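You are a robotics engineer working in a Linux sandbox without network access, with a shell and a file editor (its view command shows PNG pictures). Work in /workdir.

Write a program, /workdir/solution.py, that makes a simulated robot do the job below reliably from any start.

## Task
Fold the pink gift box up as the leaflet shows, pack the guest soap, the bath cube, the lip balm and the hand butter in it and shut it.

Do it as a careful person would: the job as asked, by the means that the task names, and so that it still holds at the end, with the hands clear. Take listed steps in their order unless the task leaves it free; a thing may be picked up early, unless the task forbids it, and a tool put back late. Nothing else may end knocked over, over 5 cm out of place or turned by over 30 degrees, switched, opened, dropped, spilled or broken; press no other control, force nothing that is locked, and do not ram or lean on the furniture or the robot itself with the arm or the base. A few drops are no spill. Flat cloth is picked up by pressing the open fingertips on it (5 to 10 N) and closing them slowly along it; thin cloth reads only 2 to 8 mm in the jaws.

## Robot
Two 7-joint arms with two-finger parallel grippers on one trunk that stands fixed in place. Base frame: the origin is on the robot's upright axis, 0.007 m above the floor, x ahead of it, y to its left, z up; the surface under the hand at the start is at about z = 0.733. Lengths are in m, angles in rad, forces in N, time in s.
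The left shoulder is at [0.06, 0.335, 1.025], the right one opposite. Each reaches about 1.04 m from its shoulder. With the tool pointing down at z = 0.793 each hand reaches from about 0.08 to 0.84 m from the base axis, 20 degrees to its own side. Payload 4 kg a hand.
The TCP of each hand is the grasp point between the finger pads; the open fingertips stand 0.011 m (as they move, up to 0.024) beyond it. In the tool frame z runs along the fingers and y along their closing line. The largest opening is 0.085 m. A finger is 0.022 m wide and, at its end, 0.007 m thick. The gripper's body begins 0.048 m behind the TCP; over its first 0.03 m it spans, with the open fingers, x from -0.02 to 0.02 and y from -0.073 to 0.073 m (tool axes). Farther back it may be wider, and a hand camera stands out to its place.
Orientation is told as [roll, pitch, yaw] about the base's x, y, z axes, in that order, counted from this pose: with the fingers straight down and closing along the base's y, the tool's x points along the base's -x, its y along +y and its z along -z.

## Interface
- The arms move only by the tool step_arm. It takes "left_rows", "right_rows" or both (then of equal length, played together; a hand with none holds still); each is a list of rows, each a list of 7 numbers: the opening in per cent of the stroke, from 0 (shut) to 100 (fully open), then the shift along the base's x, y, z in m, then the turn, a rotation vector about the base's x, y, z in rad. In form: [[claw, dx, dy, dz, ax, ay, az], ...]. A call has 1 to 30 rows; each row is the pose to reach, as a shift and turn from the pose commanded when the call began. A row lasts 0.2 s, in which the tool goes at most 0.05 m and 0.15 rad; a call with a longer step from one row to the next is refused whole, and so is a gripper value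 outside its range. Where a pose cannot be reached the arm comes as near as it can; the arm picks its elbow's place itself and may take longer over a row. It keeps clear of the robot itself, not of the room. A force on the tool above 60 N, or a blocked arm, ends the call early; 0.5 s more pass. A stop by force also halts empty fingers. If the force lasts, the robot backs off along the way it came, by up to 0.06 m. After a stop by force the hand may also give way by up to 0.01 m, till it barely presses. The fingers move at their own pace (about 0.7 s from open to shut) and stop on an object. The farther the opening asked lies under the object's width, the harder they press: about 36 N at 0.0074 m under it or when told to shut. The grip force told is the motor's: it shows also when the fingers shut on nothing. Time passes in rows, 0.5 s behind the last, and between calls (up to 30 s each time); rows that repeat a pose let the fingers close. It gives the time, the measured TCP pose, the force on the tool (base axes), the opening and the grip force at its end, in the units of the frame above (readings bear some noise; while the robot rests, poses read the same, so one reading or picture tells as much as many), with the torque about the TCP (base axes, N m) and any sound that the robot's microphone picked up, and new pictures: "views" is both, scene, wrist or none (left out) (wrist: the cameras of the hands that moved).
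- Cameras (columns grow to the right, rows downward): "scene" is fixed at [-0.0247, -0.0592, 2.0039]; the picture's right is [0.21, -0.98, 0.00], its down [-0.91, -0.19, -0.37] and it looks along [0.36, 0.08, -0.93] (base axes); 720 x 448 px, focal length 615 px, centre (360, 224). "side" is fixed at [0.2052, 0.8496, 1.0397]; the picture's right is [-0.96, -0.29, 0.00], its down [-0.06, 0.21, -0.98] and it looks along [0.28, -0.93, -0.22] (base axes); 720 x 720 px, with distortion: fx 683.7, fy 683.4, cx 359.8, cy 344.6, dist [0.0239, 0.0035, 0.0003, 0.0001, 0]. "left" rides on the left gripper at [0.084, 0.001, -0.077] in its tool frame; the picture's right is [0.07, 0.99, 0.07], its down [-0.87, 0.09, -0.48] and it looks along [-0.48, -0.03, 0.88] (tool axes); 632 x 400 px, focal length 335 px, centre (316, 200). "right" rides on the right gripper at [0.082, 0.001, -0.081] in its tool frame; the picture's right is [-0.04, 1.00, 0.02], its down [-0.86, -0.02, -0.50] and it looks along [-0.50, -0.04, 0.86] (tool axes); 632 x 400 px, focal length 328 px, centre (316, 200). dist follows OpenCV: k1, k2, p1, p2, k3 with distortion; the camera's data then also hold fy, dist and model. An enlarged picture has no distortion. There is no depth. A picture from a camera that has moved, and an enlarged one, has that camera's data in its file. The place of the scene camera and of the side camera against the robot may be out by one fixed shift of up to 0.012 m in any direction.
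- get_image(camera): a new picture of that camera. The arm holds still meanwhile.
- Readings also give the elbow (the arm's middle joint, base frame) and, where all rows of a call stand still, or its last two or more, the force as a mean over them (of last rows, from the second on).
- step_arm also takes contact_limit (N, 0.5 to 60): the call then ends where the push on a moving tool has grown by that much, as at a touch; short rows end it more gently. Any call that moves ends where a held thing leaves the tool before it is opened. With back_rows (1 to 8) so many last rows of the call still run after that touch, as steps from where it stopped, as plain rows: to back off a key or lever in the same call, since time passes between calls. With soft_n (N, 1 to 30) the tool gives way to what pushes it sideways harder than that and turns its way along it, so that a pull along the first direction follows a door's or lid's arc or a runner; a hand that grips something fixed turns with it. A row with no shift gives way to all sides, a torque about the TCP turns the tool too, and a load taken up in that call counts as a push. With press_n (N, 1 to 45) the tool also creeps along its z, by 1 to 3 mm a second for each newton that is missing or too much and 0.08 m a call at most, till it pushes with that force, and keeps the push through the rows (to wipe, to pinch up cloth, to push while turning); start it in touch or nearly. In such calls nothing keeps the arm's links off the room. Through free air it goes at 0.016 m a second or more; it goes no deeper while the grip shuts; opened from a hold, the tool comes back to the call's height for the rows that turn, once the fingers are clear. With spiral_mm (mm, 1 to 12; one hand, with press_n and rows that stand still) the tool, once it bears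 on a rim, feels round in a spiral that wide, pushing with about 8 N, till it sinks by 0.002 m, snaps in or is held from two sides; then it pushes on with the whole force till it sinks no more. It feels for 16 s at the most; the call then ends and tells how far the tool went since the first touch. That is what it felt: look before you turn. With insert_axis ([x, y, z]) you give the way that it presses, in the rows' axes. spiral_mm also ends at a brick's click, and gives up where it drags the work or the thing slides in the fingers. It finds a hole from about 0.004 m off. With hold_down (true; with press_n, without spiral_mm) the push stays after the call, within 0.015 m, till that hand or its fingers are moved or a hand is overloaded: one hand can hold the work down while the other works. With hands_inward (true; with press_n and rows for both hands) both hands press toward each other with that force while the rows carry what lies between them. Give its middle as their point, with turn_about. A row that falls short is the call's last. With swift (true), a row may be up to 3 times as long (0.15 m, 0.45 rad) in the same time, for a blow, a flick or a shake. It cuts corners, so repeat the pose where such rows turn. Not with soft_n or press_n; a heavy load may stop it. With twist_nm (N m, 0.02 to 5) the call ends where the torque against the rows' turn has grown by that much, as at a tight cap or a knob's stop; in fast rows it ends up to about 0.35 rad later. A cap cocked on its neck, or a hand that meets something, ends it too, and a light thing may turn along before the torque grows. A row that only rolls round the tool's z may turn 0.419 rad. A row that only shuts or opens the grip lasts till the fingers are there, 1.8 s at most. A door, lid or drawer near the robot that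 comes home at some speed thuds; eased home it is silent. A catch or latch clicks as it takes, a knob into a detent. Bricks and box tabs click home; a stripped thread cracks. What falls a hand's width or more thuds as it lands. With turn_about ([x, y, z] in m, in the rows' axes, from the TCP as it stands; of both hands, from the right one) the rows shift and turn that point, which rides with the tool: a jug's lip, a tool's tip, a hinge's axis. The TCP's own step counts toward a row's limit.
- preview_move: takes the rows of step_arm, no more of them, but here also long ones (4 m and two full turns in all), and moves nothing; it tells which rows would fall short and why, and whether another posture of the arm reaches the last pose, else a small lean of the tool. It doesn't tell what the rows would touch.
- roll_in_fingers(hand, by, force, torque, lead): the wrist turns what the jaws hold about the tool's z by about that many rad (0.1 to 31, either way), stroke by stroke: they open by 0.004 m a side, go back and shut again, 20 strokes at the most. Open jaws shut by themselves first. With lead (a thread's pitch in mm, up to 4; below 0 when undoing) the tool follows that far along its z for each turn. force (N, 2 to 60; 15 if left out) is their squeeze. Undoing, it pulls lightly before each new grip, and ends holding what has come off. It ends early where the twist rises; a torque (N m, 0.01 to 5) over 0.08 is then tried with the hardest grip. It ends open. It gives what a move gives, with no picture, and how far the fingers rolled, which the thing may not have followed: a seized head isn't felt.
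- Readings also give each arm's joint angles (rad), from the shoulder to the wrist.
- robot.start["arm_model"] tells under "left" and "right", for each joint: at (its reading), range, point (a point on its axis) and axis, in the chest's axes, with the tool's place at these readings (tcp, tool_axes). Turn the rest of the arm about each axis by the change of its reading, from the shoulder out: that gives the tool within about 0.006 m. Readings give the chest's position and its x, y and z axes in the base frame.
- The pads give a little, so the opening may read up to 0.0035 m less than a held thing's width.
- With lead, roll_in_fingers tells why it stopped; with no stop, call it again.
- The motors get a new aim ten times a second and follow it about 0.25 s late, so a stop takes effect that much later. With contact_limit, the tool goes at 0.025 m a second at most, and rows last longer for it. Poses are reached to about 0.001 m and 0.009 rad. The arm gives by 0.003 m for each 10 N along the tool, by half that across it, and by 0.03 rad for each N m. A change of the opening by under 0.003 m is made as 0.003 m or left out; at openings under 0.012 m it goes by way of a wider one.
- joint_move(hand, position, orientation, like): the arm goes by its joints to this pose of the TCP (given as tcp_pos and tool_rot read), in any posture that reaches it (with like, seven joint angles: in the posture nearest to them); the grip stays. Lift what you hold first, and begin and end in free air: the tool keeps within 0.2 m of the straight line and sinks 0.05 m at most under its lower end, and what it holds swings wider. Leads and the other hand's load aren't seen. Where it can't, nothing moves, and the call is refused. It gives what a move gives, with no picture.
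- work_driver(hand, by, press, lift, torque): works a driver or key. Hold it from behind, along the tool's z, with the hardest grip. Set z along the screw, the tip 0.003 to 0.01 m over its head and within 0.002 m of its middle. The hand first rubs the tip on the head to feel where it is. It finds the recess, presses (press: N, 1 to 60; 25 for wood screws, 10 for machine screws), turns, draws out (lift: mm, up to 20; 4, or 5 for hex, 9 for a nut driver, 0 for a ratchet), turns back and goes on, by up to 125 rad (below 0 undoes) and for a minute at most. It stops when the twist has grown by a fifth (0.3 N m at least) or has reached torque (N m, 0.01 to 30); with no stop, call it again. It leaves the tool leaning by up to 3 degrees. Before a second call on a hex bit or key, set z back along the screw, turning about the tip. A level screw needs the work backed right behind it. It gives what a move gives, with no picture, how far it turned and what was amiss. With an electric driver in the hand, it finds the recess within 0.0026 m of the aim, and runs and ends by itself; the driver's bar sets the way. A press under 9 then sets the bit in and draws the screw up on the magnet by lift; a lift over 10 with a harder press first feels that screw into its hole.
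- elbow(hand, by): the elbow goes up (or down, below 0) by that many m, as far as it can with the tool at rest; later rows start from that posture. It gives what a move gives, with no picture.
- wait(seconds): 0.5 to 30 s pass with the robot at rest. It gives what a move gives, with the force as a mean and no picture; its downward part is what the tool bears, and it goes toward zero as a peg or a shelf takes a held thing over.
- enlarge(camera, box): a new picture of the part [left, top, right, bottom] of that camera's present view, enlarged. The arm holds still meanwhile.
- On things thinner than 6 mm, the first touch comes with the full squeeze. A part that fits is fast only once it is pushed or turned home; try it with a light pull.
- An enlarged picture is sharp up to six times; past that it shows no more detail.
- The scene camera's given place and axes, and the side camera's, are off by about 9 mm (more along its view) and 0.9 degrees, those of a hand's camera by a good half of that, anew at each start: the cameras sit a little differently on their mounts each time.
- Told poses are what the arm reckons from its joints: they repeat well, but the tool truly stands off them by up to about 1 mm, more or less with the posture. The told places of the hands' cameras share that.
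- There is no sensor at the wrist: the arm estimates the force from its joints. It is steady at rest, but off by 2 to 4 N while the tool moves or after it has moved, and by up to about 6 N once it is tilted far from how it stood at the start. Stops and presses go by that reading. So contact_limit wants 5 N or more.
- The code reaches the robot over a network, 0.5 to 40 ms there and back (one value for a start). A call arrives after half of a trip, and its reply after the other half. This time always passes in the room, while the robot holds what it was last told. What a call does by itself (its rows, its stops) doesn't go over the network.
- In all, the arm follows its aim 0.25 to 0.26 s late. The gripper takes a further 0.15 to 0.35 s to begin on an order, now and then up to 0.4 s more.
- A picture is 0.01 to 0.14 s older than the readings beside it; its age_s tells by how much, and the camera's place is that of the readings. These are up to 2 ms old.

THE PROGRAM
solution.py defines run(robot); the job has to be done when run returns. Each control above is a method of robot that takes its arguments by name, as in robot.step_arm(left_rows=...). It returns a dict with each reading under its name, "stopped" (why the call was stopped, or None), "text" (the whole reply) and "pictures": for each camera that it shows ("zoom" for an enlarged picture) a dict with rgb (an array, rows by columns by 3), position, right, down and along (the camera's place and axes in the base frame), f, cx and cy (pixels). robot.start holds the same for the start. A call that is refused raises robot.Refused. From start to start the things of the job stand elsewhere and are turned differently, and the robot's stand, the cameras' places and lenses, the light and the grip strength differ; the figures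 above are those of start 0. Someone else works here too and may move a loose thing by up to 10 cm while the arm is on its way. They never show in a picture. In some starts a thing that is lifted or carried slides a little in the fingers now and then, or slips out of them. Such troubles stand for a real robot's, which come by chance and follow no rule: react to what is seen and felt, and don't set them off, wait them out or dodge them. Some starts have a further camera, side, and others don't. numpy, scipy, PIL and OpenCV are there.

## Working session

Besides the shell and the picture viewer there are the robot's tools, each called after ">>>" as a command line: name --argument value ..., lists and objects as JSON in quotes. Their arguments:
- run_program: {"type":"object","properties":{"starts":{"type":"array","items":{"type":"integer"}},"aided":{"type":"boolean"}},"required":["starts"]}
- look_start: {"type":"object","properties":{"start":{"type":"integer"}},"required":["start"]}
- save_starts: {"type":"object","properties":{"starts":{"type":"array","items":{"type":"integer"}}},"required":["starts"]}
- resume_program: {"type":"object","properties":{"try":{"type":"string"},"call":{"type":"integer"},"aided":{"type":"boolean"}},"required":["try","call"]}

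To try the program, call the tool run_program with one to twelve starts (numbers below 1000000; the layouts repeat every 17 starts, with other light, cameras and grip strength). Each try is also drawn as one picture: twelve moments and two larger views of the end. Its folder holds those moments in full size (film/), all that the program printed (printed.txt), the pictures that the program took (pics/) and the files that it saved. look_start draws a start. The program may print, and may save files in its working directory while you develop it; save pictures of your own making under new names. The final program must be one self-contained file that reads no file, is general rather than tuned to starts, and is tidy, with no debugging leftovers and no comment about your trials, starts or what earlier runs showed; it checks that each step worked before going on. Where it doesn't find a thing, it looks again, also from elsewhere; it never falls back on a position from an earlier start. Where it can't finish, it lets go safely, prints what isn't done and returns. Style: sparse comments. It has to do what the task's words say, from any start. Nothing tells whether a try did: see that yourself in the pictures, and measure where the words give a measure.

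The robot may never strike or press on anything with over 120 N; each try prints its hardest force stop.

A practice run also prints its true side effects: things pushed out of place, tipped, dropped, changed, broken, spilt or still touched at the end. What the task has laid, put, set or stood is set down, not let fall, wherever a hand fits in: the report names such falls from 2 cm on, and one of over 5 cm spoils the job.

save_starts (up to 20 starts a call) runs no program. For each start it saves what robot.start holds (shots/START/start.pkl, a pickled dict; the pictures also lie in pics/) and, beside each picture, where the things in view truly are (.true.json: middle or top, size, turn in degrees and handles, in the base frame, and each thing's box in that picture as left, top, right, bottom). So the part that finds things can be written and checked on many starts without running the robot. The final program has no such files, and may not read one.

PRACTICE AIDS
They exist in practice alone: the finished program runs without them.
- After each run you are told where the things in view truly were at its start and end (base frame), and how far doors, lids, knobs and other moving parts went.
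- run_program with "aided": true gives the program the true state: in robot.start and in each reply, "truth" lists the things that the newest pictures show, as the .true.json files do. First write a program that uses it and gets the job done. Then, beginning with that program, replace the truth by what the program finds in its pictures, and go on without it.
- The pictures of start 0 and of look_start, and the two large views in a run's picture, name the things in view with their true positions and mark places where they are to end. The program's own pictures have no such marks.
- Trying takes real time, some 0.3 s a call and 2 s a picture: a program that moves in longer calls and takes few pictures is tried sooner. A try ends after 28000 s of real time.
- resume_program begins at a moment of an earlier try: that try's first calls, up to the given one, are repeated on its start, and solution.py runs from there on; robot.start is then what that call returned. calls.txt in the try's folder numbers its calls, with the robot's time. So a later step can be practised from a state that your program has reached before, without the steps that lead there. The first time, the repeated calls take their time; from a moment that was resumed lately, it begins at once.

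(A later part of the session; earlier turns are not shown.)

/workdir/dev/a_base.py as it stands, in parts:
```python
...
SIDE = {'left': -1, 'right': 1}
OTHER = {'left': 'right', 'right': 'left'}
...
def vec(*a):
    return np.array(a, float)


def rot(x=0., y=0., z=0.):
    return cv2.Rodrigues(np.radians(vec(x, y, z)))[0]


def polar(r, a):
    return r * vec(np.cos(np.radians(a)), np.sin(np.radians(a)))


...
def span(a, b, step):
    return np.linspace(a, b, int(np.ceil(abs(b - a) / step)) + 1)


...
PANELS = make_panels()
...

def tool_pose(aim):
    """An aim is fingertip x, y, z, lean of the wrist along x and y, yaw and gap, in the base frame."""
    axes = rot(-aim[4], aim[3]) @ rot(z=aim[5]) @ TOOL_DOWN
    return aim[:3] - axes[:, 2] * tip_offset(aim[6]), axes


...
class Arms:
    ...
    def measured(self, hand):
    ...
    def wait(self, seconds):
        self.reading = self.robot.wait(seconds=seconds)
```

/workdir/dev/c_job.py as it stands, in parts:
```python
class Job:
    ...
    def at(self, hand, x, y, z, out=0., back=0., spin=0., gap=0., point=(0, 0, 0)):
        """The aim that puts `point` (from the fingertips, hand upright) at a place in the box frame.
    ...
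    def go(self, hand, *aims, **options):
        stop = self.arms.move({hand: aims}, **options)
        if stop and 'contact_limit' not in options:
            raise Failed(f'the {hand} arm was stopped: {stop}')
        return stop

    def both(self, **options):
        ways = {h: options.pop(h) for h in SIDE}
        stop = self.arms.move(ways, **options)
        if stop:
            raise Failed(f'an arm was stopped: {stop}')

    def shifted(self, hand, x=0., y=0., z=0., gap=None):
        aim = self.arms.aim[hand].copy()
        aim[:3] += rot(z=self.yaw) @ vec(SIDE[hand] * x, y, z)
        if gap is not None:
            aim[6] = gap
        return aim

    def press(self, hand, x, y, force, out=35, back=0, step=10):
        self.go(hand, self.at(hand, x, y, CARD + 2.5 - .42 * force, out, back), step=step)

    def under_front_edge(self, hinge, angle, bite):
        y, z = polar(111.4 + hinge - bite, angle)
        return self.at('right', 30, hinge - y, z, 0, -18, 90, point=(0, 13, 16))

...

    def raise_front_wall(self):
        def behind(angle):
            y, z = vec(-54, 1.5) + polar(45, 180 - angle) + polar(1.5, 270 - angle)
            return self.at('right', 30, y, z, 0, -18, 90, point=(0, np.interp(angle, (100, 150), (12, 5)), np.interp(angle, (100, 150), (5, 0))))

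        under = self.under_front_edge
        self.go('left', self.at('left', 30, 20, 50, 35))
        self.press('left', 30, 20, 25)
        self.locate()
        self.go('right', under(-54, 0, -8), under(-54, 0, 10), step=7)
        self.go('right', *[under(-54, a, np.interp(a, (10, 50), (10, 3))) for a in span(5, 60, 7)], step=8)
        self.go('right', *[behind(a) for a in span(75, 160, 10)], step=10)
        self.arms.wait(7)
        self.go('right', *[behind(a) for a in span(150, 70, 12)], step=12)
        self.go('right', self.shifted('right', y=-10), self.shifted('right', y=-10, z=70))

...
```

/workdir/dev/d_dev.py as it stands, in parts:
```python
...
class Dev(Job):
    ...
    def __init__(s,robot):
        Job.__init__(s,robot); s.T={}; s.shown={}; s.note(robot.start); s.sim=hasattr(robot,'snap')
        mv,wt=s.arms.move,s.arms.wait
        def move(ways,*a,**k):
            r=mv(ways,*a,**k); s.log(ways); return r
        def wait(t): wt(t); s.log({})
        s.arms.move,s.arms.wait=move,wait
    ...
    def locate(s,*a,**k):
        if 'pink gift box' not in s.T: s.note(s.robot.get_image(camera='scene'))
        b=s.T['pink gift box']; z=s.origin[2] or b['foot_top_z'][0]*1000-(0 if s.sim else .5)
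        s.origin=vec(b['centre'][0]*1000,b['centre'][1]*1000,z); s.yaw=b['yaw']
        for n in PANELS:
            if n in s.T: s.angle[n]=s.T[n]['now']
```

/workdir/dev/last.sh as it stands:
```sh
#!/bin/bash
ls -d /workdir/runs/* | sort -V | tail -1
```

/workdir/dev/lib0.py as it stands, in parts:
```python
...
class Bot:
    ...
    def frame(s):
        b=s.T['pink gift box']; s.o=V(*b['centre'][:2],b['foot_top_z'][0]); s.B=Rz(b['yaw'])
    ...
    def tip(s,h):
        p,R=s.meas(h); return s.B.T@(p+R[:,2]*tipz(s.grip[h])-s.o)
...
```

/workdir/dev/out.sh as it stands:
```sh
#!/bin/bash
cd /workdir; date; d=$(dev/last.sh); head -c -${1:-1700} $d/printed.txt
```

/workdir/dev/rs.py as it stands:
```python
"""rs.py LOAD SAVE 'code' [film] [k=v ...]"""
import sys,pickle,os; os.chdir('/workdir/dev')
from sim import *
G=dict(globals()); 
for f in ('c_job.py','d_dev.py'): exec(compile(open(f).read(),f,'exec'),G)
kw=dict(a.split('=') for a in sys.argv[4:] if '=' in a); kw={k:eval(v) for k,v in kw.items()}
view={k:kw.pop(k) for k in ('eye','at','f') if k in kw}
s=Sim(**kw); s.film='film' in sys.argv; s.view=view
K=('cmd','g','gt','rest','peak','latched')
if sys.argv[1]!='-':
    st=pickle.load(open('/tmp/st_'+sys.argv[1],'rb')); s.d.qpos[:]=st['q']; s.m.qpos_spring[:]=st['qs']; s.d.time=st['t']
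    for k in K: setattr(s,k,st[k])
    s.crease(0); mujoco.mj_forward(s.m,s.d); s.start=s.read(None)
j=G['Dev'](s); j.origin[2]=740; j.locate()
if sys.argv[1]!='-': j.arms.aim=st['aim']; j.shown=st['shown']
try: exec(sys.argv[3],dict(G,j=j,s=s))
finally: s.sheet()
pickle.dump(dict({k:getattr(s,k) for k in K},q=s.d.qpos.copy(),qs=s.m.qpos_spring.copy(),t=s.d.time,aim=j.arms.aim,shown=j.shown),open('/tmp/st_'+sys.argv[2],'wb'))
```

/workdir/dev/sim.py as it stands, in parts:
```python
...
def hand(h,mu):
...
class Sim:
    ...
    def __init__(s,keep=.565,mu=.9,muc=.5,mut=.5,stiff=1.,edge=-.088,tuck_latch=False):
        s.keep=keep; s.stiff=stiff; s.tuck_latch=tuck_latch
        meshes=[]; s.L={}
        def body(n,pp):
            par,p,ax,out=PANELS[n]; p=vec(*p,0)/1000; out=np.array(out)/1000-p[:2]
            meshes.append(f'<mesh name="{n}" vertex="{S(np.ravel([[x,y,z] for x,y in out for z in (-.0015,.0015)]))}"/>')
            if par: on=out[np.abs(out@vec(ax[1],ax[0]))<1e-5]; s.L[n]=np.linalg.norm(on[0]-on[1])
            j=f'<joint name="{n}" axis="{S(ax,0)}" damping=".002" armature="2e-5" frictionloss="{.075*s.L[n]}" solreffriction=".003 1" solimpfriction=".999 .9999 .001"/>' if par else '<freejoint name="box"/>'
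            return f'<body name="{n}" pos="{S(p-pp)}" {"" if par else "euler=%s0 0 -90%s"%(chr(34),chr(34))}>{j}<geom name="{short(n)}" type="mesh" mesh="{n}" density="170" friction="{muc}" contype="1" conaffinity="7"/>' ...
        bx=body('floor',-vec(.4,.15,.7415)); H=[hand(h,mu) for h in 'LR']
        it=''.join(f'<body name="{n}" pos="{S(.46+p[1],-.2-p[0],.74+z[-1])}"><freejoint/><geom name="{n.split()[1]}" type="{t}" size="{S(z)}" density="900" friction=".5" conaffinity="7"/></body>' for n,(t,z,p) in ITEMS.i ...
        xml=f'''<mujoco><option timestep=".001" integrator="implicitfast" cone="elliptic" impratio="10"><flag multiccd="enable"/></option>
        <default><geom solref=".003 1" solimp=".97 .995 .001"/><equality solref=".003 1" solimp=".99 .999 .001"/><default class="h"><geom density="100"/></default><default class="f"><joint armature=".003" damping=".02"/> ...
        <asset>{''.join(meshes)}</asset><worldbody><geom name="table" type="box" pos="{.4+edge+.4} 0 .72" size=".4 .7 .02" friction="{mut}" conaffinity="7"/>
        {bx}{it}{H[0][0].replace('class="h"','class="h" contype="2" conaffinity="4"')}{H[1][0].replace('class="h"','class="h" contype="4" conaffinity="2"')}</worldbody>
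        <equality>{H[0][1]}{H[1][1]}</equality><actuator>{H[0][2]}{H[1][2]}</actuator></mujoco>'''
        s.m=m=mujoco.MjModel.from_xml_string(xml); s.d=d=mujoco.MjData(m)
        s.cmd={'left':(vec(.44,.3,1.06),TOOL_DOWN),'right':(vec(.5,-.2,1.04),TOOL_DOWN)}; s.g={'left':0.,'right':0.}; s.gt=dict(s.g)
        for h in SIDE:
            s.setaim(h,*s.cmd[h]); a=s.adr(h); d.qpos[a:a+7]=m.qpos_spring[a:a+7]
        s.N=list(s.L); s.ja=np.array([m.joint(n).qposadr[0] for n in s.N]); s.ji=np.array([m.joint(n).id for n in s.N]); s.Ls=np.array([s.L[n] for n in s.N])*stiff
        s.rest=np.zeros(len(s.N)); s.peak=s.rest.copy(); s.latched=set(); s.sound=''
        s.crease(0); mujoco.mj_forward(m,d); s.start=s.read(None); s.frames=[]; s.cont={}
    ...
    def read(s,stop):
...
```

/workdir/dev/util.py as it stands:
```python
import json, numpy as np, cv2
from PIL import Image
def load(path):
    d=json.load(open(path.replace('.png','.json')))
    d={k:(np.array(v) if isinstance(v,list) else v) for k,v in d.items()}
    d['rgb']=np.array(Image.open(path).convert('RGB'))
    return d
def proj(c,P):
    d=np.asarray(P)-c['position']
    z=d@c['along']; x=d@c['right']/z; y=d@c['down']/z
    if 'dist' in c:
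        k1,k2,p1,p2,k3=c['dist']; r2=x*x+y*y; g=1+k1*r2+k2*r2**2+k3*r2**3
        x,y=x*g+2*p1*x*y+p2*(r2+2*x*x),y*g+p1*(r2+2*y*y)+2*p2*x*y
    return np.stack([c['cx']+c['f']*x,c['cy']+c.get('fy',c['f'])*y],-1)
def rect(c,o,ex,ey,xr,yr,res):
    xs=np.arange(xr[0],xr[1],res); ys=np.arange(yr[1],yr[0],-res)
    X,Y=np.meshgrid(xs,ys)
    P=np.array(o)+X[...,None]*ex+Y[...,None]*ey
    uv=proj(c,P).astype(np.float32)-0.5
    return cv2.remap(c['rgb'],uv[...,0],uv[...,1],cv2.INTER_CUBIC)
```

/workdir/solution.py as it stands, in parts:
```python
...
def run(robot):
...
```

View /tmp/m.png

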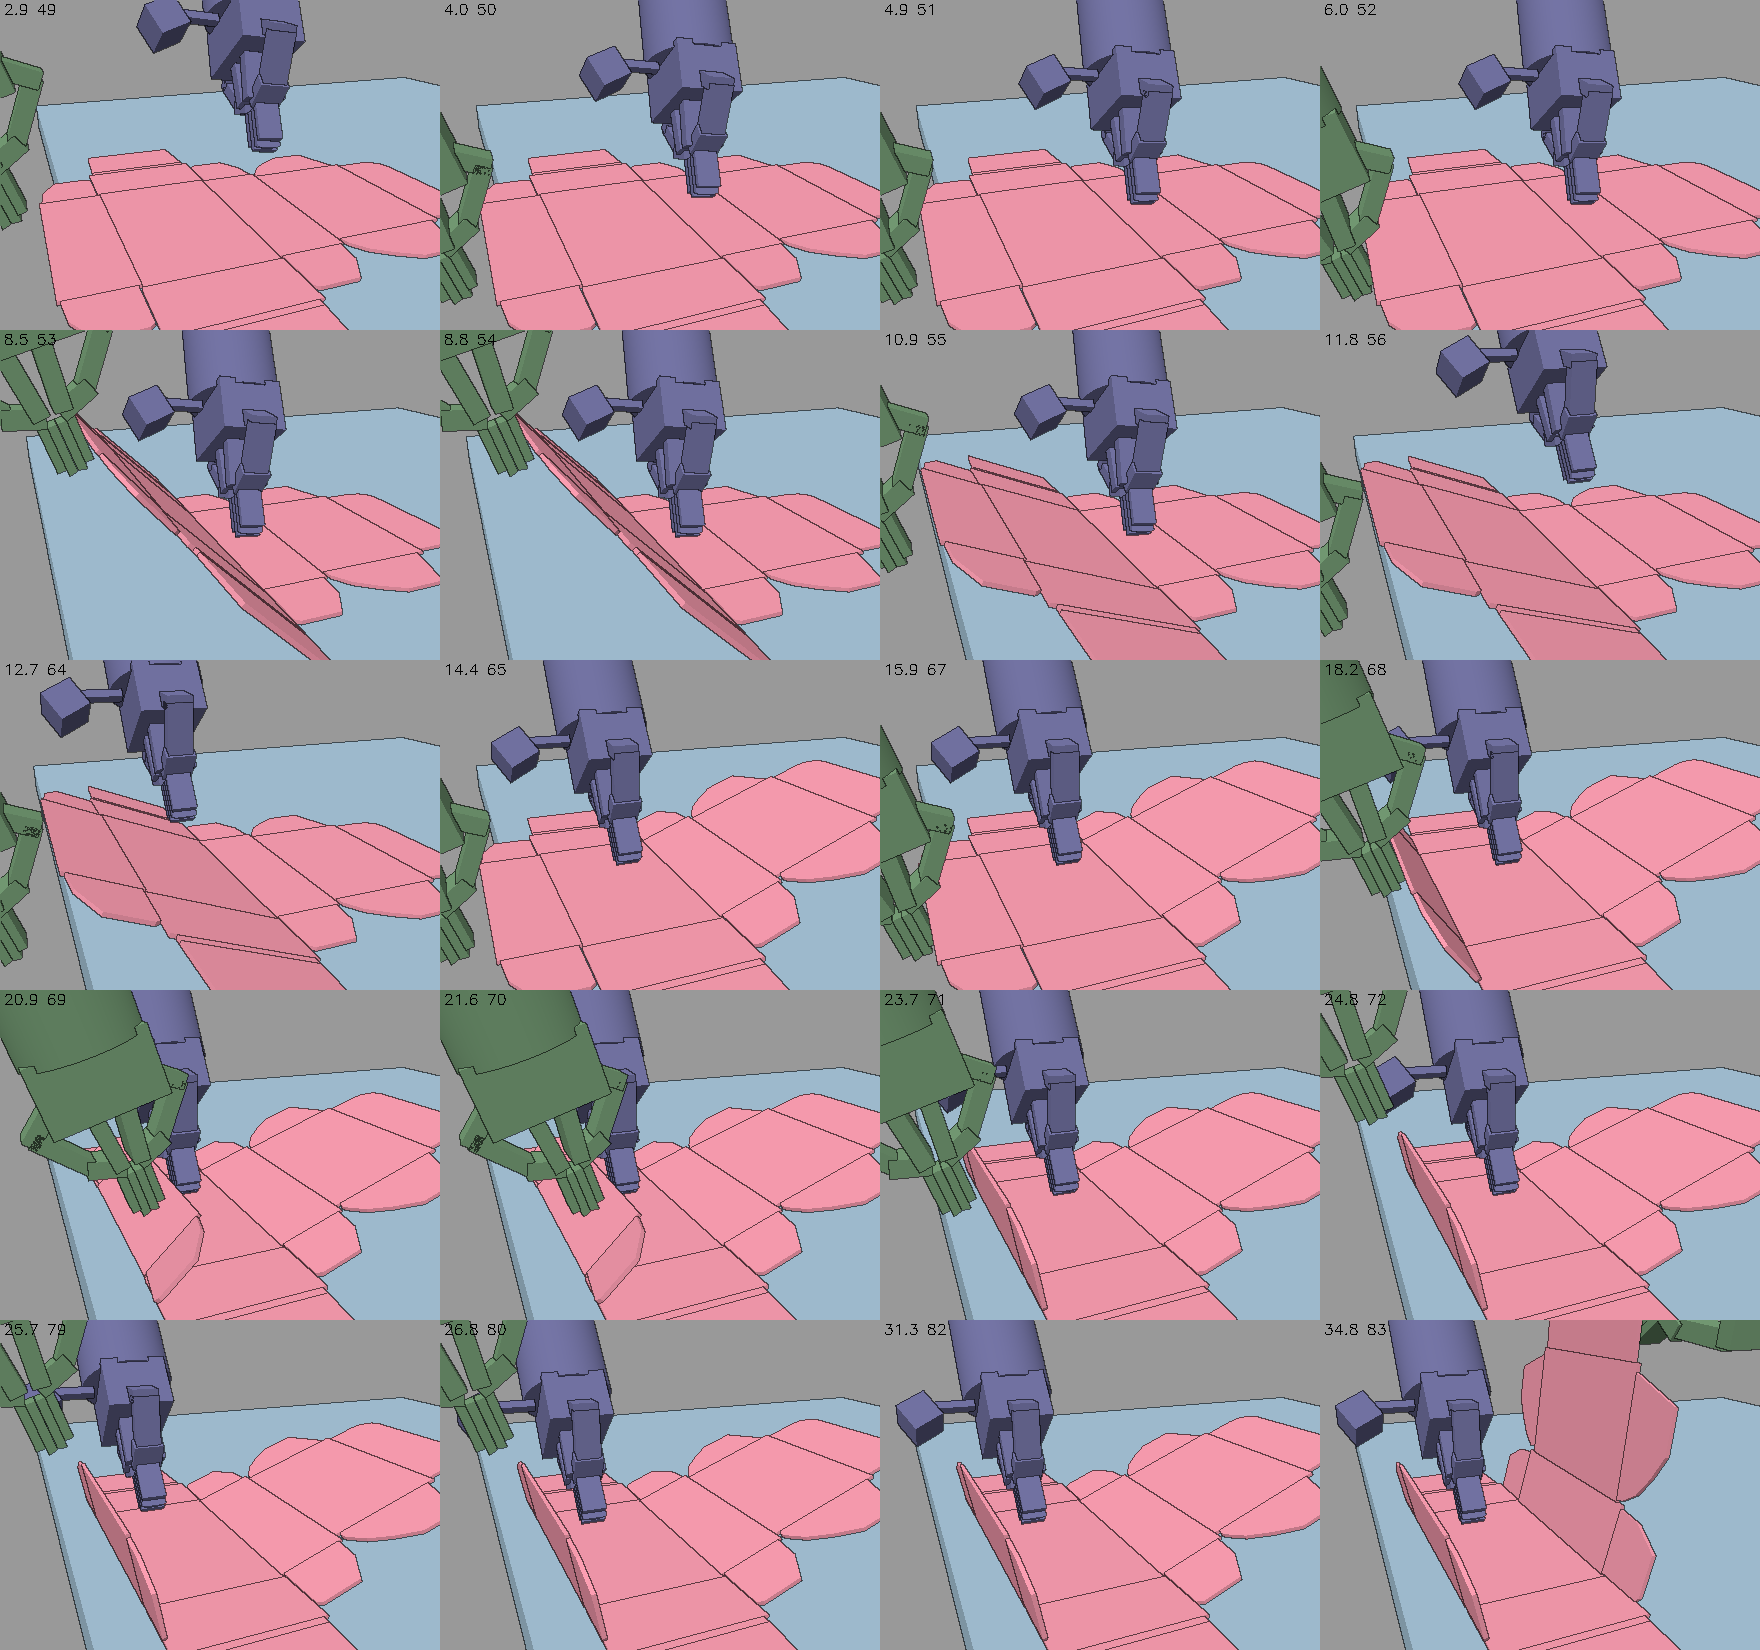

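```bash
cd /workdir/dev; python3 - <<'E'
s=open('c_job.py').read()
s=s[:s.index("    def raise_front_wall")]
s+='''    def tip(self, hand):
        """Where the fingertips are, in the box frame."""
        return rot(z=-self.yaw) @ (self.arms.measured(hand)[:3] - self.origin)

    def behind_wall(self, end, angle, radius, x, out, lean):
        """The right hand's aim with its fingertips on the outside of the front (end -1) or back (1) wall."""
        y, z = vec(54, 1.5) + polar(radius, angle) + polar(1.5 + finger_bulge(angle + lean), angle - 90)
        return self.at('right', x, end * y, z, out, end * lean, 90)

    def overfold_wall(self, end, x, out, lean, goal):
        """Presses a wall that lies at 128 degrees on to `goal` and lets its crease set."""
        angle = 128.
        for _ in range(9):
            force = np.linalg.norm(self.arms.force('right'))
            if angle > goal - 1.5 or force > 42:
                break
            more = np.clip(.9 * (goal - angle), 3, max(3, min(12, .4 * (46 - force))))
            y, z = polar(more, angle + 88)
            self.go('right', self.shifted('right', y=end * y, z=z), step=6)
            y, z = self.tip('right')[1:] * (end, 1) - (54, 1.5)
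            angle = np.degrees(np.arctan2(z, y) + np.arcsin((1.5 + finger_bulge(goal + lean)) / np.hypot(y, z)))
            print('est', round(angle, 1), round(np.hypot(y, z)))
        self.arms.wait(7)

    def raise_front_wall(self):
        under = self.under_front_edge
        self.go('left', self.at('left', 30, 20, 50, 35))
        self.press('left', 30, 20, 25)
        self.locate()
        self.go('right', under(-54, 0, -8), under(-54, 0, 10), step=7)
        self.go('right', *[under(-54, a, np.interp(a, (10, 50), (10, 3))) for a in span(5, 60, 7)], step=8)
        self.locate()
        arc = [self.behind_wall(-1, a, 46, 30, 0, 18) for a in span(65, 128, 10)]
        self.go('right', *arc, step=10)
        self.overfold_wall(-1, 30, 0, 18, 147)
        self.go('right', *arc[::-1], step=10)
        self.go('right', self.shifted('right', y=-10), self.shifted('right', y=-10, z=70))

    def raise_back_wall(self):
        def flap(angle, x=52):
            return self.behind_wall(1, angle, 184, x, 55, 0)

        self.go('left', self.shifted('left', z=30), self.at('left', 138, -10, 20, 42))
        self.press('left', 138, -10, 25, 42)
        self.locate()
        self.go('right', self.at('right', 150, 20, 140, 40, 0, 90), flap(32, 105), flap(8, 105))
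        rise = [flap(a) for a in span(8, 130, 7)]
        slide = [self.behind_wall(1, a, r, 30, 15, 18) for a, r in ((130, 184), (127, 100), (126, 45))]
        self.go('right', *rise, step=24)
        self.go('right', *slide, step=20)
        self.overfold_wall(1, 30, 15, 18, 147)
        self.go('right', *slide[::-1], step=15)
        self.go('right', *rise[:7:-1], step=24)
        self.go('right', self.shifted('right', x=120))

    def pinch_front_wall(self, hand):
        self.locate()
        y = -54 - 35 / np.tan(np.radians(self.angle['front wall']))
        self.go(hand, self.at(hand, 75, y, 85, 28, 0, 90, 36), hold=1)
        self.go(hand, self.at(hand, 40, y, 22, 28, 0, 90, 36), step=20)
        self.go(hand, self.at(hand, 40, -54, 22, 28, 0, 90, 0), hold=4)
        self.go(hand, self.shifted(hand, z=-2))
        self.locate()

    def fold_front_ear(self, hand):
        def round_crease(angle):
            x, y = vec(87.5, -54) + polar(40, angle)
            return self.at(hand, x, y, 22, 8)

        arc = [round_crease(a) for a in span(-65, 148, 15)]
        self.go(hand, self.at(hand, 130, -80, 100, 8), arc[0] + vec(0, 0, 50, 0, 0, 0, 0))
        self.go(hand, *arc, step=15)
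        self.arms.wait(6)
        self.go(hand, *arc[:7:-1], step=15)
        self.go(hand, self.shifted(hand, x=15, z=60))

    def fold_back_ear(self, hand):
        self.go(hand, self.at(hand, 175, 30, 50, 48), self.at(hand, 165, 100, 25, 48), self.at(hand, 120, 100, 14, 48))
        self.go(hand, self.at(hand, 120, 45, 14, 48), self.at(hand, 108, 22, 14, 48, -8), step=15)
        arc = [self.at(hand, *(vec(87.5, 54) + polar(38, -a)), 16, out, -14)
               for a, out in ((70, 40), (90, 25), (110, 15), (130, 10), (148, 10))]
        self.go(hand, *arc, step=12)
        self.arms.wait(6)
        self.go(hand, *arc[::-1], self.at(hand, 120, 15, 16, 40, -14), step=15)
        self.go(hand, self.at(hand, 190, 0, 60, 40))

    def fold_side(self, hand):
        holder = OTHER[hand]
        grip = self.arms.aim[holder].copy()

        def finger(place, out, gap):
            return self.at(hand, place[0], -6, place[1], out, 0, 0, gap, point=(-gap / 2 - 8, 0, 0))

        self.both(**{hand: [finger((235, 40), 42, 0), finger((230, 13), 42, 0)], holder: self.at(holder, 40, -54, 32, 33, 0, 90)})
        self.go(hand, finger((196, 13), 42, 0), step=15)
        self.go(holder, grip)
        foot = vec(90.8, 1.5)
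        self.go(hand, *[finger(foot + polar(103, a), 42, 0) for a in span(10, 45, 8)], step=15)
        self.go(hand, finger(foot + polar(100, 45), 42, 32), hold=3)
        self.go(hand, *[finger(foot + polar(100, a), 42, 32) for a in span(45, 88, 8)], step=15)
        top = vec(87, 59.4)
        self.go(hand, *[finger(top + polar(r, a), out, 32) for a, r, out in ((105, 41, 36), (120, 39, 30), (140, 37, 24))], step=10)
        self.go(hand, *[finger(top + polar(r, a), out, 32) for a, r, out in ((160, 34, 16), (180, 32, 10))], step=10)
        self.go(hand, finger((55, 40), 3, 32), step=8)
        self.go(hand, finger((55, 20), 0, 32), step=8)
        self.go(hand, self.at(hand, 87, -6, 14), hold=5)
        self.go(hand, self.at(hand, 87, -6, 16, gap=30), hold=3)
        self.go(hand, self.at(hand, 87, -6, 100, gap=30))
'''
open('c_job.py','w').write(s)
s=open('a_base.py').read()
s=s.replace('''def tool_pose''','''def finger_bulge(angle):
    """How far shut fingers stand out from their tip's middle toward a face; 180 is square on."""
    return max(vec(y, z) @ polar(1, 90 - angle) for y, z in ((6.5, 0), (13, 6)))


def tool_pose''')
open('a_base.py','w').write(s)
s=open('sim.py').read()
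s=s.replace("        <equality>","        <contact>{''.join(f'<exclude body1=\"floor\" body2=\"{n}\"/>' for n in PANELS if 'ear' in n)}</contact><equality>")
open('sim.py','w').write(s)
E
python3 rs.py - a 'j.verbose=0;j.break_back_crease();j.verbose=1; j.raise_front_wall()' | tail -15;  python3 rs.py a b 'j.raise_back_wall()' film eye=450,-120,250 at=0,40,90
```

```text
12.7 t_wall box[0 5 21 0 22] | 
14.4 t_wall Le[-0 0 12]F[-0 0 30] | Lpad/f:31
15.9 t_wall Re[0 -9 -0]F[1 -11 -0] | Lpad/f:32 Rbak/fw:11
18.2 t_wall Re[0 -3 -0]F[0 -4 -0] fw=57 | Lpad/f:31 Rbak/fw:11
20.3 t_wall Re[-0 -5 0]F[-0 -6 0] fw=124 lfe=-2 rfe=-2 bw=21 | Lpad/f:34 Rbak/fw:6 lfe/low:7 rfe/row:7 Rpad/fw:5
21.2 d_wall Re[-0 -5 1]F[-0 -6 2] fw=136 lfe=-10 rfe=-10 | Lpad/f:33 Rpad/fw:6 lfe/low:23 rfe/row:23
est 135.0 44
22.1 d_wall Re[-0 -5 1]F[-0 -6 3] fw=148 lfe=-21 rfe=-21 | Lpad/f:36 Rpad/fw:7 lfe/low:28 rfe/row:28
est 148.7 45
22.8 d_wall | Lpad/f:35 Rpad/fw:6 lfe/low:23 rfe/row:22
25.3 t_wall Re[0 -2 7]F[0 -2 17] fw=65 lfe=-10 rfe=-10 | Lpad/f:33 Rpad/fw:4 lfe/low:18 rfe/row:18 Rbak/fw:21
26.4 t_wall fw=80 lfe=-12 rfe=-12 | Lpad/f:31 Rbak/fw:17
27.7 k_wall | Lpad/f:15
28.8 k_wall Le[-0 -0 13]F[-0 -0 31] | Lpad/low:24 Lbak/lwt:10
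31.9 k_wall | Lpad/low:24 Lbak/lwt:13
36.6 k_wall box[2 -7 0 -3 0] bw=123 l=10 lbe=-2 rbe=-2 | Lpad/low:34 Lbak/lwt:13 Rcpl/rlG:3 Rbak/tf:2 lbe/low:7 rbe/row:7
39.9 k_wall box[2 -10 0 -4 0] bw=114 l=1 | Rbak/tf:2 lbe/low:7 rbe/row:7 Lpad/low:26 Lbak/lwt:12 Rpad/tf:2 Rpad/l:6 Rbak/bw:4
40.8 d_wall Re[-0 2 2]F[-0 3 5] box[2 -11 0 -4 0] bw=126 lbe=-3 rbe=-3 | Rbak/bw:4 Lpad/low:25 Lbak/lwt:10 lbe/low:11 rbe/row:11 Rpad/bw:6
est 134.4 46
41.7 d_wall Re[-1 2 3]F[-1 3 6] box[2 -12 0 -4 0] bw=141 lbe=-16 rbe=-16 | Rpad/bw:8 lbe/low:29 rbe/row:29 Lpad/low:25 Lbak/lwt:10
est 148.0 47
42.4 d_wall box[2 -12 -0 -4 0] | Rpad/bw:7 lbe/low:19 rbe/row:19 Lpad/low:23 Lbak/lwt:10
45.3 k_wall box[2 -15 0 -6 0] bw=123 l=5 lbe=-10 rbe=-10 | Rpad/bw:5 lbe/low:16 rbe/row:16 Lpad/low:25 Lbak/lwt:14 Rbak/bw:3 Rbak/l:3 Rpad/l:3 Rpad/tf:1
49.0 k_wall box[2 -17 0 -6 0] bw=82 l=0 | Rpad/tf:1 Lpad/low:25 Lbak/lwt:13 Rbak/tf:1
50.1 k_wall box[2 -17 0 -6 0] | Lpad/low:25 Lbak/lwt:14
```

```bash
cd /workdir; python3 - <<'E'
import sys; sys.path.insert(0,'dev')
from util import *
from a_base import *
c=load('shots/0/pics/000_scene.png')
im=rect(c,(0,.168,.7335),np.array([0,-1.,0]),np.array([1.,0,0]),(-.35,.45),(.15,.75),.001).copy()
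for x in np.arange(.16,.75,.02): cv2.line(im,(345,int((.75-x)/.001)),(355,int((.75-x)/.001)),(255,255,0),1)
for n,p in PANELS.items():
    q=np.array(p[3])@rot(z=-142.6)[:2,:2].T+(401,168)
    cv2.polylines(im,[np.int32(np.c_[350-(q[:,1]-168),750-q[:,0]])],True,(0,0,0))
Image.fromarray(im).save('/tmp/m.png')
E
```

```text
(no output)
```

View /tmp/m.png

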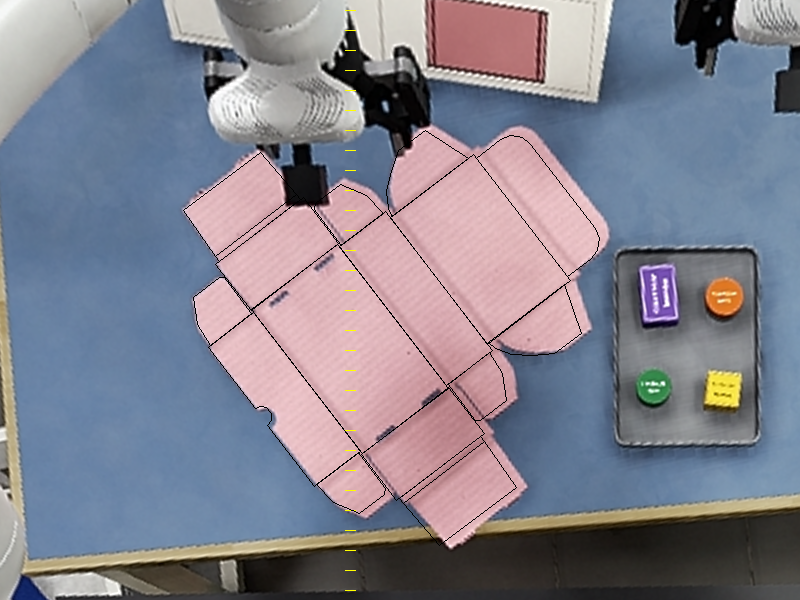

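```bash
cd /workdir/dev; python3 - <<'E'
s=open('c_job.py').read()
s=s.replace('''    def under_front_edge''','''    def drag_blank(self, place, yaw):
        """Slides the flat blank with a fingertip of each hand."""
        def tips(z):
            return {h: self.at(h, 120, 0, z, 20, 15) for h in SIDE}

        self.both(**tips(60))
        self.both(**tips(12), step=25)
        self.both(**tips(-.5), step=6)
        origin, start = self.origin.copy(), self.yaw
        way = []
        for part in np.linspace(0, 1, 7)[1:]:
            self.origin[:2] = origin[:2] + min(1, 2 * part) * (place - origin[:2])
            self.yaw = start + part * (yaw - start)
            way.append(tips(-.5))
        self.both(**{h: [w[h] for w in way] for h in SIDE}, step=15)
        self.both(**tips(60))

    def under_front_edge''')
s=s.replace('''        self.go('right', *arc[::-1], step=10)
        self.go('right', self.shifted('right', y=-10), self.shifted('right', y=-10, z=70))''','''        self.go('right', *arc[:2:-1], self.at('right', 30, -88, 52, 0, -18, 90), step=10)
        self.go('right', self.shifted('right', z=60))''')
s=s.replace("self.press('left', 138, -10, 25, 42)","self.press('left', 138, -10, 32, 42)").replace("a, r, 30, 15, 18)","a, r, 0, 15, 18)")
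open('c_job.py','w').write(s)
E
cat > mk.sh <<'E'
#!/bin/bash
# mk.sh 'body of run'
cd /workdir/dev; { cat a_base.py; [ -f b_eyes.py ] && cat b_eyes.py; cat c_job.py d_dev.py; echo; echo "def run(robot):"; echo "$1" | sed 's/^/    /'; } > ../solution.py; python3 -m py_compile ../solution.py
E
chmod +x mk.sh; ./mk.sh 'j=Dev(robot); j.locate()
for i in range(3):
    j.drag_blank(vec(302,176),-84.7); j.locate()
j.break_back_crease(); j.raise_front_wall(); j.raise_back_wall()'
```

```text
(no output)
```

>>> run_program --starts '[0]' --aided true

```text
start 0: the program crashed; ended at 3 s after 1 calls; force stops 0; side effects: none; picture: runs/018_start0/film.png
truly, at the start (base frame, m): pink gift box middle [0.401, 0.168, 0.735], turned -143.0 degrees; guest soap middle [0.443, -0.129, 0.747], turned 4.0 degrees; pink gift box inside top [0.404, 0.165, 0.736], turned -143.0 degrees; bath cube middle [0.348, -0.189, 0.749], turned -96.0 degrees; lip balm middle [0.353, -0.122, 0.747], turned -90.0 degrees; hand butter middle [0.437, -0.191, 0.748], turned -90.0 degrees; pink gift box back wall middle [0.452, 0.102, 0.735], turned to -0.0 degrees (shut 90.0, open 0.0); gift tray middle [0.395, -0.156, 0.739], turned -90.0 degrees; pink gift box lid middle [0.502, 0.037, 0.735], turned to -0.0 degrees (shut 90.0, open 0.0); pink gift box left back ear middle [0.539, 0.171, 0.735], turned to 0.0 degrees (shut 90.0, open 0.0); pink gift box right back ear middle [0.363, 0.035, 0.735], turned to 0.0 degrees (shut 90.0, open 0.0); pink gift box left outer wall middle [0.497, 0.241, 0.735], turned to -0.0 degrees (shut 90.0, open 0.0); pink gift box right outer wall middle [0.306, 0.095, 0.735], turned to -0.0 degrees (shut 90.0, open 0.0); pink gift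 box left lid wing middle [0.582, 0.098, 0.735], turned to 0.0 degrees (shut 90.0, open 0.0); pink gift box front wall middle [0.351, 0.233, 0.735], turned to 0.0 degrees (shut 90.0, open 0.0); pink gift box tuck flap middle [0.549, -0.024, 0.735], turned to -0.0 degrees (shut 90.0, open 0.0)
truly, at the end (base frame, m): pink gift box middle [0.401, 0.168, 0.735], turned -143.0 degrees; guest soap middle [0.443, -0.129, 0.747], turned 4.0 degrees; pink gift box inside top [0.404, 0.165, 0.736], turned -143.0 degrees; bath cube middle [0.348, -0.189, 0.749], turned -96.0 degrees; lip balm middle [0.353, -0.122, 0.747], turned -90.0 degrees; hand butter middle [0.437, -0.191, 0.748], turned -90.0 degrees; pink gift box left outer wall middle [0.497, 0.241, 0.735], turned to -0.0 degrees (shut 90.0, open 0.0); pink gift box right outer wall middle [0.306, 0.095, 0.735], turned to -0.0 degrees (shut 90.0, open 0.0); pink gift box right wall top middle [0.281, 0.075, 0.735], turned to 0.0 degrees (shut 90.0, open 0.0); pink gift box left wall top middle [0.522, 0.261, 0.735], turned to 0.0 degrees (shut 90.0, open 0.0); pink gift box right inner wall middle [0.255, 0.056, 0.735], turned to 0.0 degrees (shut 90.0, open 0.0); pink gift box left inner wall middle [0.548, 0.28, 0.735], turned to 0.0 degrees (shut 90.0, open 0.0); pink gift box left back ear middle [0.539, 0.171, 0.735], turned to 0.0 degrees (shut 90.0, open 0.0); pink gift box right back ear middle [0.363, 0.035, 0.735], turned to 0.0 degrees (shut 90.0, open 0.0); pink gift box right front ear middle [0.264, 0.165, 0.735], turned to -0.0 degrees (shut 90.0, open 0.0); pink gift box left front ear middle [0.44, 0.3, 0.735], turned to -0.0 degrees (shut 90.0, open 0.0)
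truly, parts that move: pink gift box back wall turns from 90 (shut) to 0 (open) degrees: -0 at the start, -0 to -0 on the way, -0 at the end; pink gift box lid turns from 90 (shut) to 0 (open) degrees: -0 at the start, -0 to -0 on the way, -0 at the end; pink gift box left back ear turns from 90 (shut) to 0 (open) degrees: 0 at the start, 0 to 0 on the way, 0 at the end; pink gift box right back ear turns from 90 (shut) to 0 (open) degrees: 0 at the start, 0 to 0 on the way, 0 at the end; pink gift box left outer wall turns from 90 (shut) to 0 (open) degrees: -0 at the start, -0 to -0 on the way, -0 at the end; pink gift box right outer wall turns from 90 (shut) to 0 (open) degrees: -0 at the start, -0 to -0 on the way, -0 at the end; pink gift box left lid wing turns from 90 (shut) to 0 (open) degrees: 0 at the start, 0 to 0 on the way, 0 at the end; pink gift box front wall turns from 90 (shut) to 0 (open) degrees: 0 at the start, 0 to 0 on the way, 0 at the end
Traceback (most recent call last):
  File "solution.py", line 378, in run
    j.drag_blank(vec(302,176),-84.7); j.locate()
    ~~~~~~~~~~~~^^^^^^^^^^^^^^^^^^^^
  File "solution.py", line 197, in drag_blank
    self.both(**tips(60))
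    ~~~~~~~~~^^^^^^^^^^^^
  File "solution.py", line 178, in both
    stop = self.arms.move(ways, **options)
  File "solution.py", line 342, in move
    r=mv(ways,*a,**k); s.log(ways); return r
                       ~~~~~^^^^^^
  File "solution.py", line 364, in log
    o.append('| '+' '.join('%s:%.0f'%kv for kv in s.robot.cont.items() if kv[1]>.15)); s.robot.cont={}
                                                  ^^^^^^^^^^^^^^^^^^
AttributeError: 'function' object has no attribute 'items'
```

```bash
/workdir/dev/out.sh
```

```text
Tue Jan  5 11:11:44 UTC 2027
```

```bash
cd /workdir/dev; sed -i "s/s.sim=hasattr(robot,'snap')/s.sim=type(robot).__name__=='Sim'/" d_dev.py; ./mk.sh 'j=Dev(robot); j.locate()
for i in range(3):
    j.drag_blank(vec(302,176),-84.7); j.locate()
j.break_back_crease(); j.raise_front_wall(); j.raise_back_wall()'
```

```text
(no output)
```

>>> run_program --starts '[0]' --aided true

```text
start 0: the program ran to its end; ended at 94 s after 50 calls; force stops 0; side effects: none; picture: runs/019_start0/film.png
truly, at the start (base frame, m): pink gift box middle [0.401, 0.168, 0.735], turned -143.0 degrees; guest soap middle [0.443, -0.129, 0.747], turned 4.0 degrees; pink gift box inside top [0.404, 0.165, 0.736], turned -143.0 degrees; bath cube middle [0.348, -0.189, 0.749], turned -96.0 degrees; lip balm middle [0.353, -0.122, 0.747], turned -90.0 degrees; hand butter middle [0.437, -0.191, 0.748], turned -90.0 degrees; pink gift box back wall middle [0.452, 0.102, 0.735], turned to -0.0 degrees (shut 90.0, open 0.0); gift tray middle [0.395, -0.156, 0.739], turned -90.0 degrees; pink gift box lid middle [0.502, 0.037, 0.735], turned to -0.0 degrees (shut 90.0, open 0.0); pink gift box left back ear middle [0.539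, 0.171, 0.735], turned to 0.0 degrees (shut 90.0, open 0.0); pink gift box right back ear middle [0.363, 0.035, 0.735], turned to 0.0 degrees (shut 90.0, open 0.0); pink gift box left outer wall middle [0.497, 0.241, 0.735], turned to -0.0 degrees (shut 90.0, open 0.0); pink gift box right outer wall middle [0.306, 0.095, 0.735], turned to -0.0 degrees (shut 90.0, open 0.0); pink gift box left lid wing middle [0.582, 0.098, 0.735], turned to 0.0 degrees (shut 90.0, open 0.0); pink gift box front wall middle [0.351, 0.233, 0.735], turned to 0.0 degrees (shut 90.0, open 0.0); pink gift box tuck flap middle [0.549, -0.024, 0.735], turned to -0.0 degrees (shut 90.0, open 0.0)
truly, at the end (base frame, m): pink gift box middle [0.302, 0.176, 0.735], turned -86.0 degrees; guest soap middle [0.443, -0.129, 0.747], turned 4.0 degrees; pink gift box inside top [0.306, 0.177, 0.736], turned -86.0 degrees; bath cube middle [0.348, -0.189, 0.749], turned -96.0 degrees; lip balm middle [0.353, -0.122, 0.747], turned -90.0 degrees; hand butter middle [0.437, -0.191, 0.748], turned -90.0 degrees; pink gift box left wall top middle [0.29, 0.328, 0.735], turned to 0.2 degrees (shut 90.0, open 0.0); pink gift box left inner wall middle [0.288, 0.36, 0.735], turned to -0.0 degrees (shut 90.0, open 0.0); pink gift box left outer wall middle [0.293, 0.296, 0.735], turned to -0.0 degrees (shut 90.0, open 0.0); pink gift box left front ear middle [0.212, 0.281, 0.735], turned to 0.0 degrees (shut 90.0, open 0.0); pink gift box left back ear middle [0.375, 0.293, 0.735], turned to 0.1 degrees (shut 90.0, open 0.0); pink gift box front wall middle [0.219, 0.17, 0.735], turned to 0.0 degrees (shut 90.0, open 0.0); pink gift box back wall middle [0.385, 0.183, 0.735], turned to 0.0 degrees (shut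 90.0, open 0.0); pink gift box left lid wing middle [0.459, 0.289, 0.735], turned to 0.0 degrees (shut 90.0, open 0.0); pink gift box right lid wing middle [0.474, 0.089, 0.735], turned to 0.0 degrees (shut 90.0, open 0.0); pink gift box right back ear middle [0.392, 0.072, 0.735], turned to 0.0 degrees (shut 90.0, open 0.0)
truly, parts that move: pink gift box back wall turns from 90 (shut) to 0 (open) degrees: -0 at the start, -0 to -0 on the way, 0 at the end; pink gift box lid turns from 90 (shut) to 0 (open) degrees: -0 at the start, -0 to -0 on the way, 0 at the end; pink gift box left back ear turns from 90 (shut) to 0 (open) degrees: 0 at the start, 0 to 0.1 on the way, 0.1 at the end; pink gift box right back ear turns from 90 (shut) to 0 (open) degrees: 0 at the start, 0 to 0 on the way, 0 at the end; pink gift box left outer wall turns from 90 (shut) to 0 (open) degrees: -0 at the start, -0 to -0 on the way, -0 at the end; pink gift box right outer wall turns from 90 (shut) to 0 (open) degrees: -0 at the start, -0 to -0 on the way, -0 at the end; pink gift box left lid wing turns from 90 (shut) to 0 (open) degrees: 0 at the start, 0 to 0 on the way, 0 at the end; pink gift box front wall turns from 90 (shut) to 0 (open) degrees: 0 at the start, 0 to 0 on the way, 0 at the end
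2.7 _blank Le[-0 -0 -1]F[-0 -4 3]
3.6 _blank Le[0 0 0]F[-4 0 2]
4.7 _blank Le[-0 1 7]F[0 -2 15] Re[0 0 6]F[5 2 16]
8.8 _blank Le[0 6 7]F[-1 10 19] Re[-1 -4 7]F[2 -6 16] box[-4 5 1 -4 0]
9.8 _blank box[-3 4 1 -3 0]
12.5 _blank Le[0 0 7]F[-2 -0 21] Re[0 -0 7]F[4 -3 15]
14.2 _blank Le[-1 6 6]F[-3 10 18] Re[-1 -3 7]F[1 -5 15] box[-2 2 1 -2 0]
17.9 _blank Le[-0 0 6]F[-3 -1 19] Re[1 0 6]F[3 -3 15]
19.6 _blank Le[-1 3 6]F[-5 5 19] Re[-0 -3 6]F[3 -4 16]
24.4 crease Le[1 -0 15]F[0 2 3] Re[0 -0 29]F[2 -1 0] right hand out of reach, approached as far as the arm can: row 2 (row 2: the arm would meet the robot's body; short by 0.009 m and 0.0 rad)
25.3 crease Le[1 -0 15]F[-0 2 0]
26.4 crease Re[0 -0 28]F[2 -0 0]
28.9 crease Re[0 0 29]F[1 -2 0]
34.5 crease Re[0 -1 28]F[2 -1 0]
35.4 crease Le[-0 -1 15]F[0 -0 -1] Re[1 0 31]F[1 -1 -1]
36.3 t_wall Le[-0 0 15]F[0 1 -0]
38.0 t_wall Le[0 -0 15]F[0 1 0]
39.5 t_wall Re[-0 0 31]F[1 -1 1]
41.8 t_wall Re[0 0 31]F[0 -0 1]
43.9 t_wall Re[0 0 30]F[1 -1 1]
44.8 d_wall Re[0 1 30]F[2 -1 1]
est 121.6 72
45.7 d_wall Re[1 0 30]F[0 -1 0]
est 130.8 72
46.6 d_wall Re[1 1 30]F[0 -1 0]
est 140.6 73
47.3 d_wall Re[0 0 30]F[1 -2 1]
est 144.6 73
48.0 d_wall Re[-0 1 31]F[1 -0 1]
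est 146.8 74
58.4 t_wall Re[1 -1 31]F[1 -0 0]
59.5 t_wall Re[1 0 31]F[0 -1 0]
60.8 k_wall Le[0 0 15]F[-1 1 -1]
61.9 k_wall Le[-0 -0 15]F[-1 3 1]
65.6 k_wall Re[-0 0 31]F[1 -3 1]
70.3 k_wall Re[1 0 31]F[-0 -1 0]
73.7 k_wall Re[-0 0 30]F[-1 -2 -1]
74.7 d_wall Re[0 -0 31]F[0 -2 0]
est 119.5 71
75.5 d_wall Re[-0 -0 30]F[-1 -1 -1]
est 129.5 72
76.5 d_wall Re[0 -0 31]F[0 -2 0]
est 138.4 73
77.4 d_wall Re[1 -0 30]F[0 -1 -0]
est 145.2 73
78.1 d_wall Re[-0 0 31]F[1 -2 -1]
est 146.9 72
88.9 k_wall Re[-0 -1 30]F[-0 -1 -1]
92.8 k_wall Re[0 0 31]F[-0 -2 0]
94.1 k_wall Re[1 -0 31]F[1 -1 -1]
```

```bash
/workdir/dev/out.sh
```

```text
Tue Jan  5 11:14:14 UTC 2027
2.7 _blank Le[-0 -0 -1]F[-0 -4 3]
3.6 _blank Le[0 0 0]F[-4 0 2]
4.7 _blank Le[-0 1 7]F[0 
```

```bash
cd /workdir/dev; ./mk.sh 'j=Dev(robot); j.locate(); j.yaw=-90
def pv(h,aim):
    p,R=tool_pose(j.arms.aim[h]); q,Q=tool_pose(aim)
    r=robot.preview_move(**{h+"_rows":[np.r_[0,(q-p)/1000,turn_between(R,Q)].tolist()]}); return r["text"]
import re
first=1
for y in (20,140,220,330):
  for out,back in ((0,0),(0,-18),(30,-15),(50,-12),(60,-20)):
    o=[]
    for x in (140,170,200,230,260):
        j.origin[:2]=x,y
        t=pv("right",j.at("right",0,0,-15,out,back,90))
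        if first<3: print(t); first+=1
        m=re.search(r"\((row.*?)short by ([0-9.]+) m",t) or re.search(r"(row.*?)short by ([0-9.]+) m",t)
        o.append((m[1][-14:]+m[2]) if m else "ok")
    print(y,out,back,o)'
```

```text
(no output)
```

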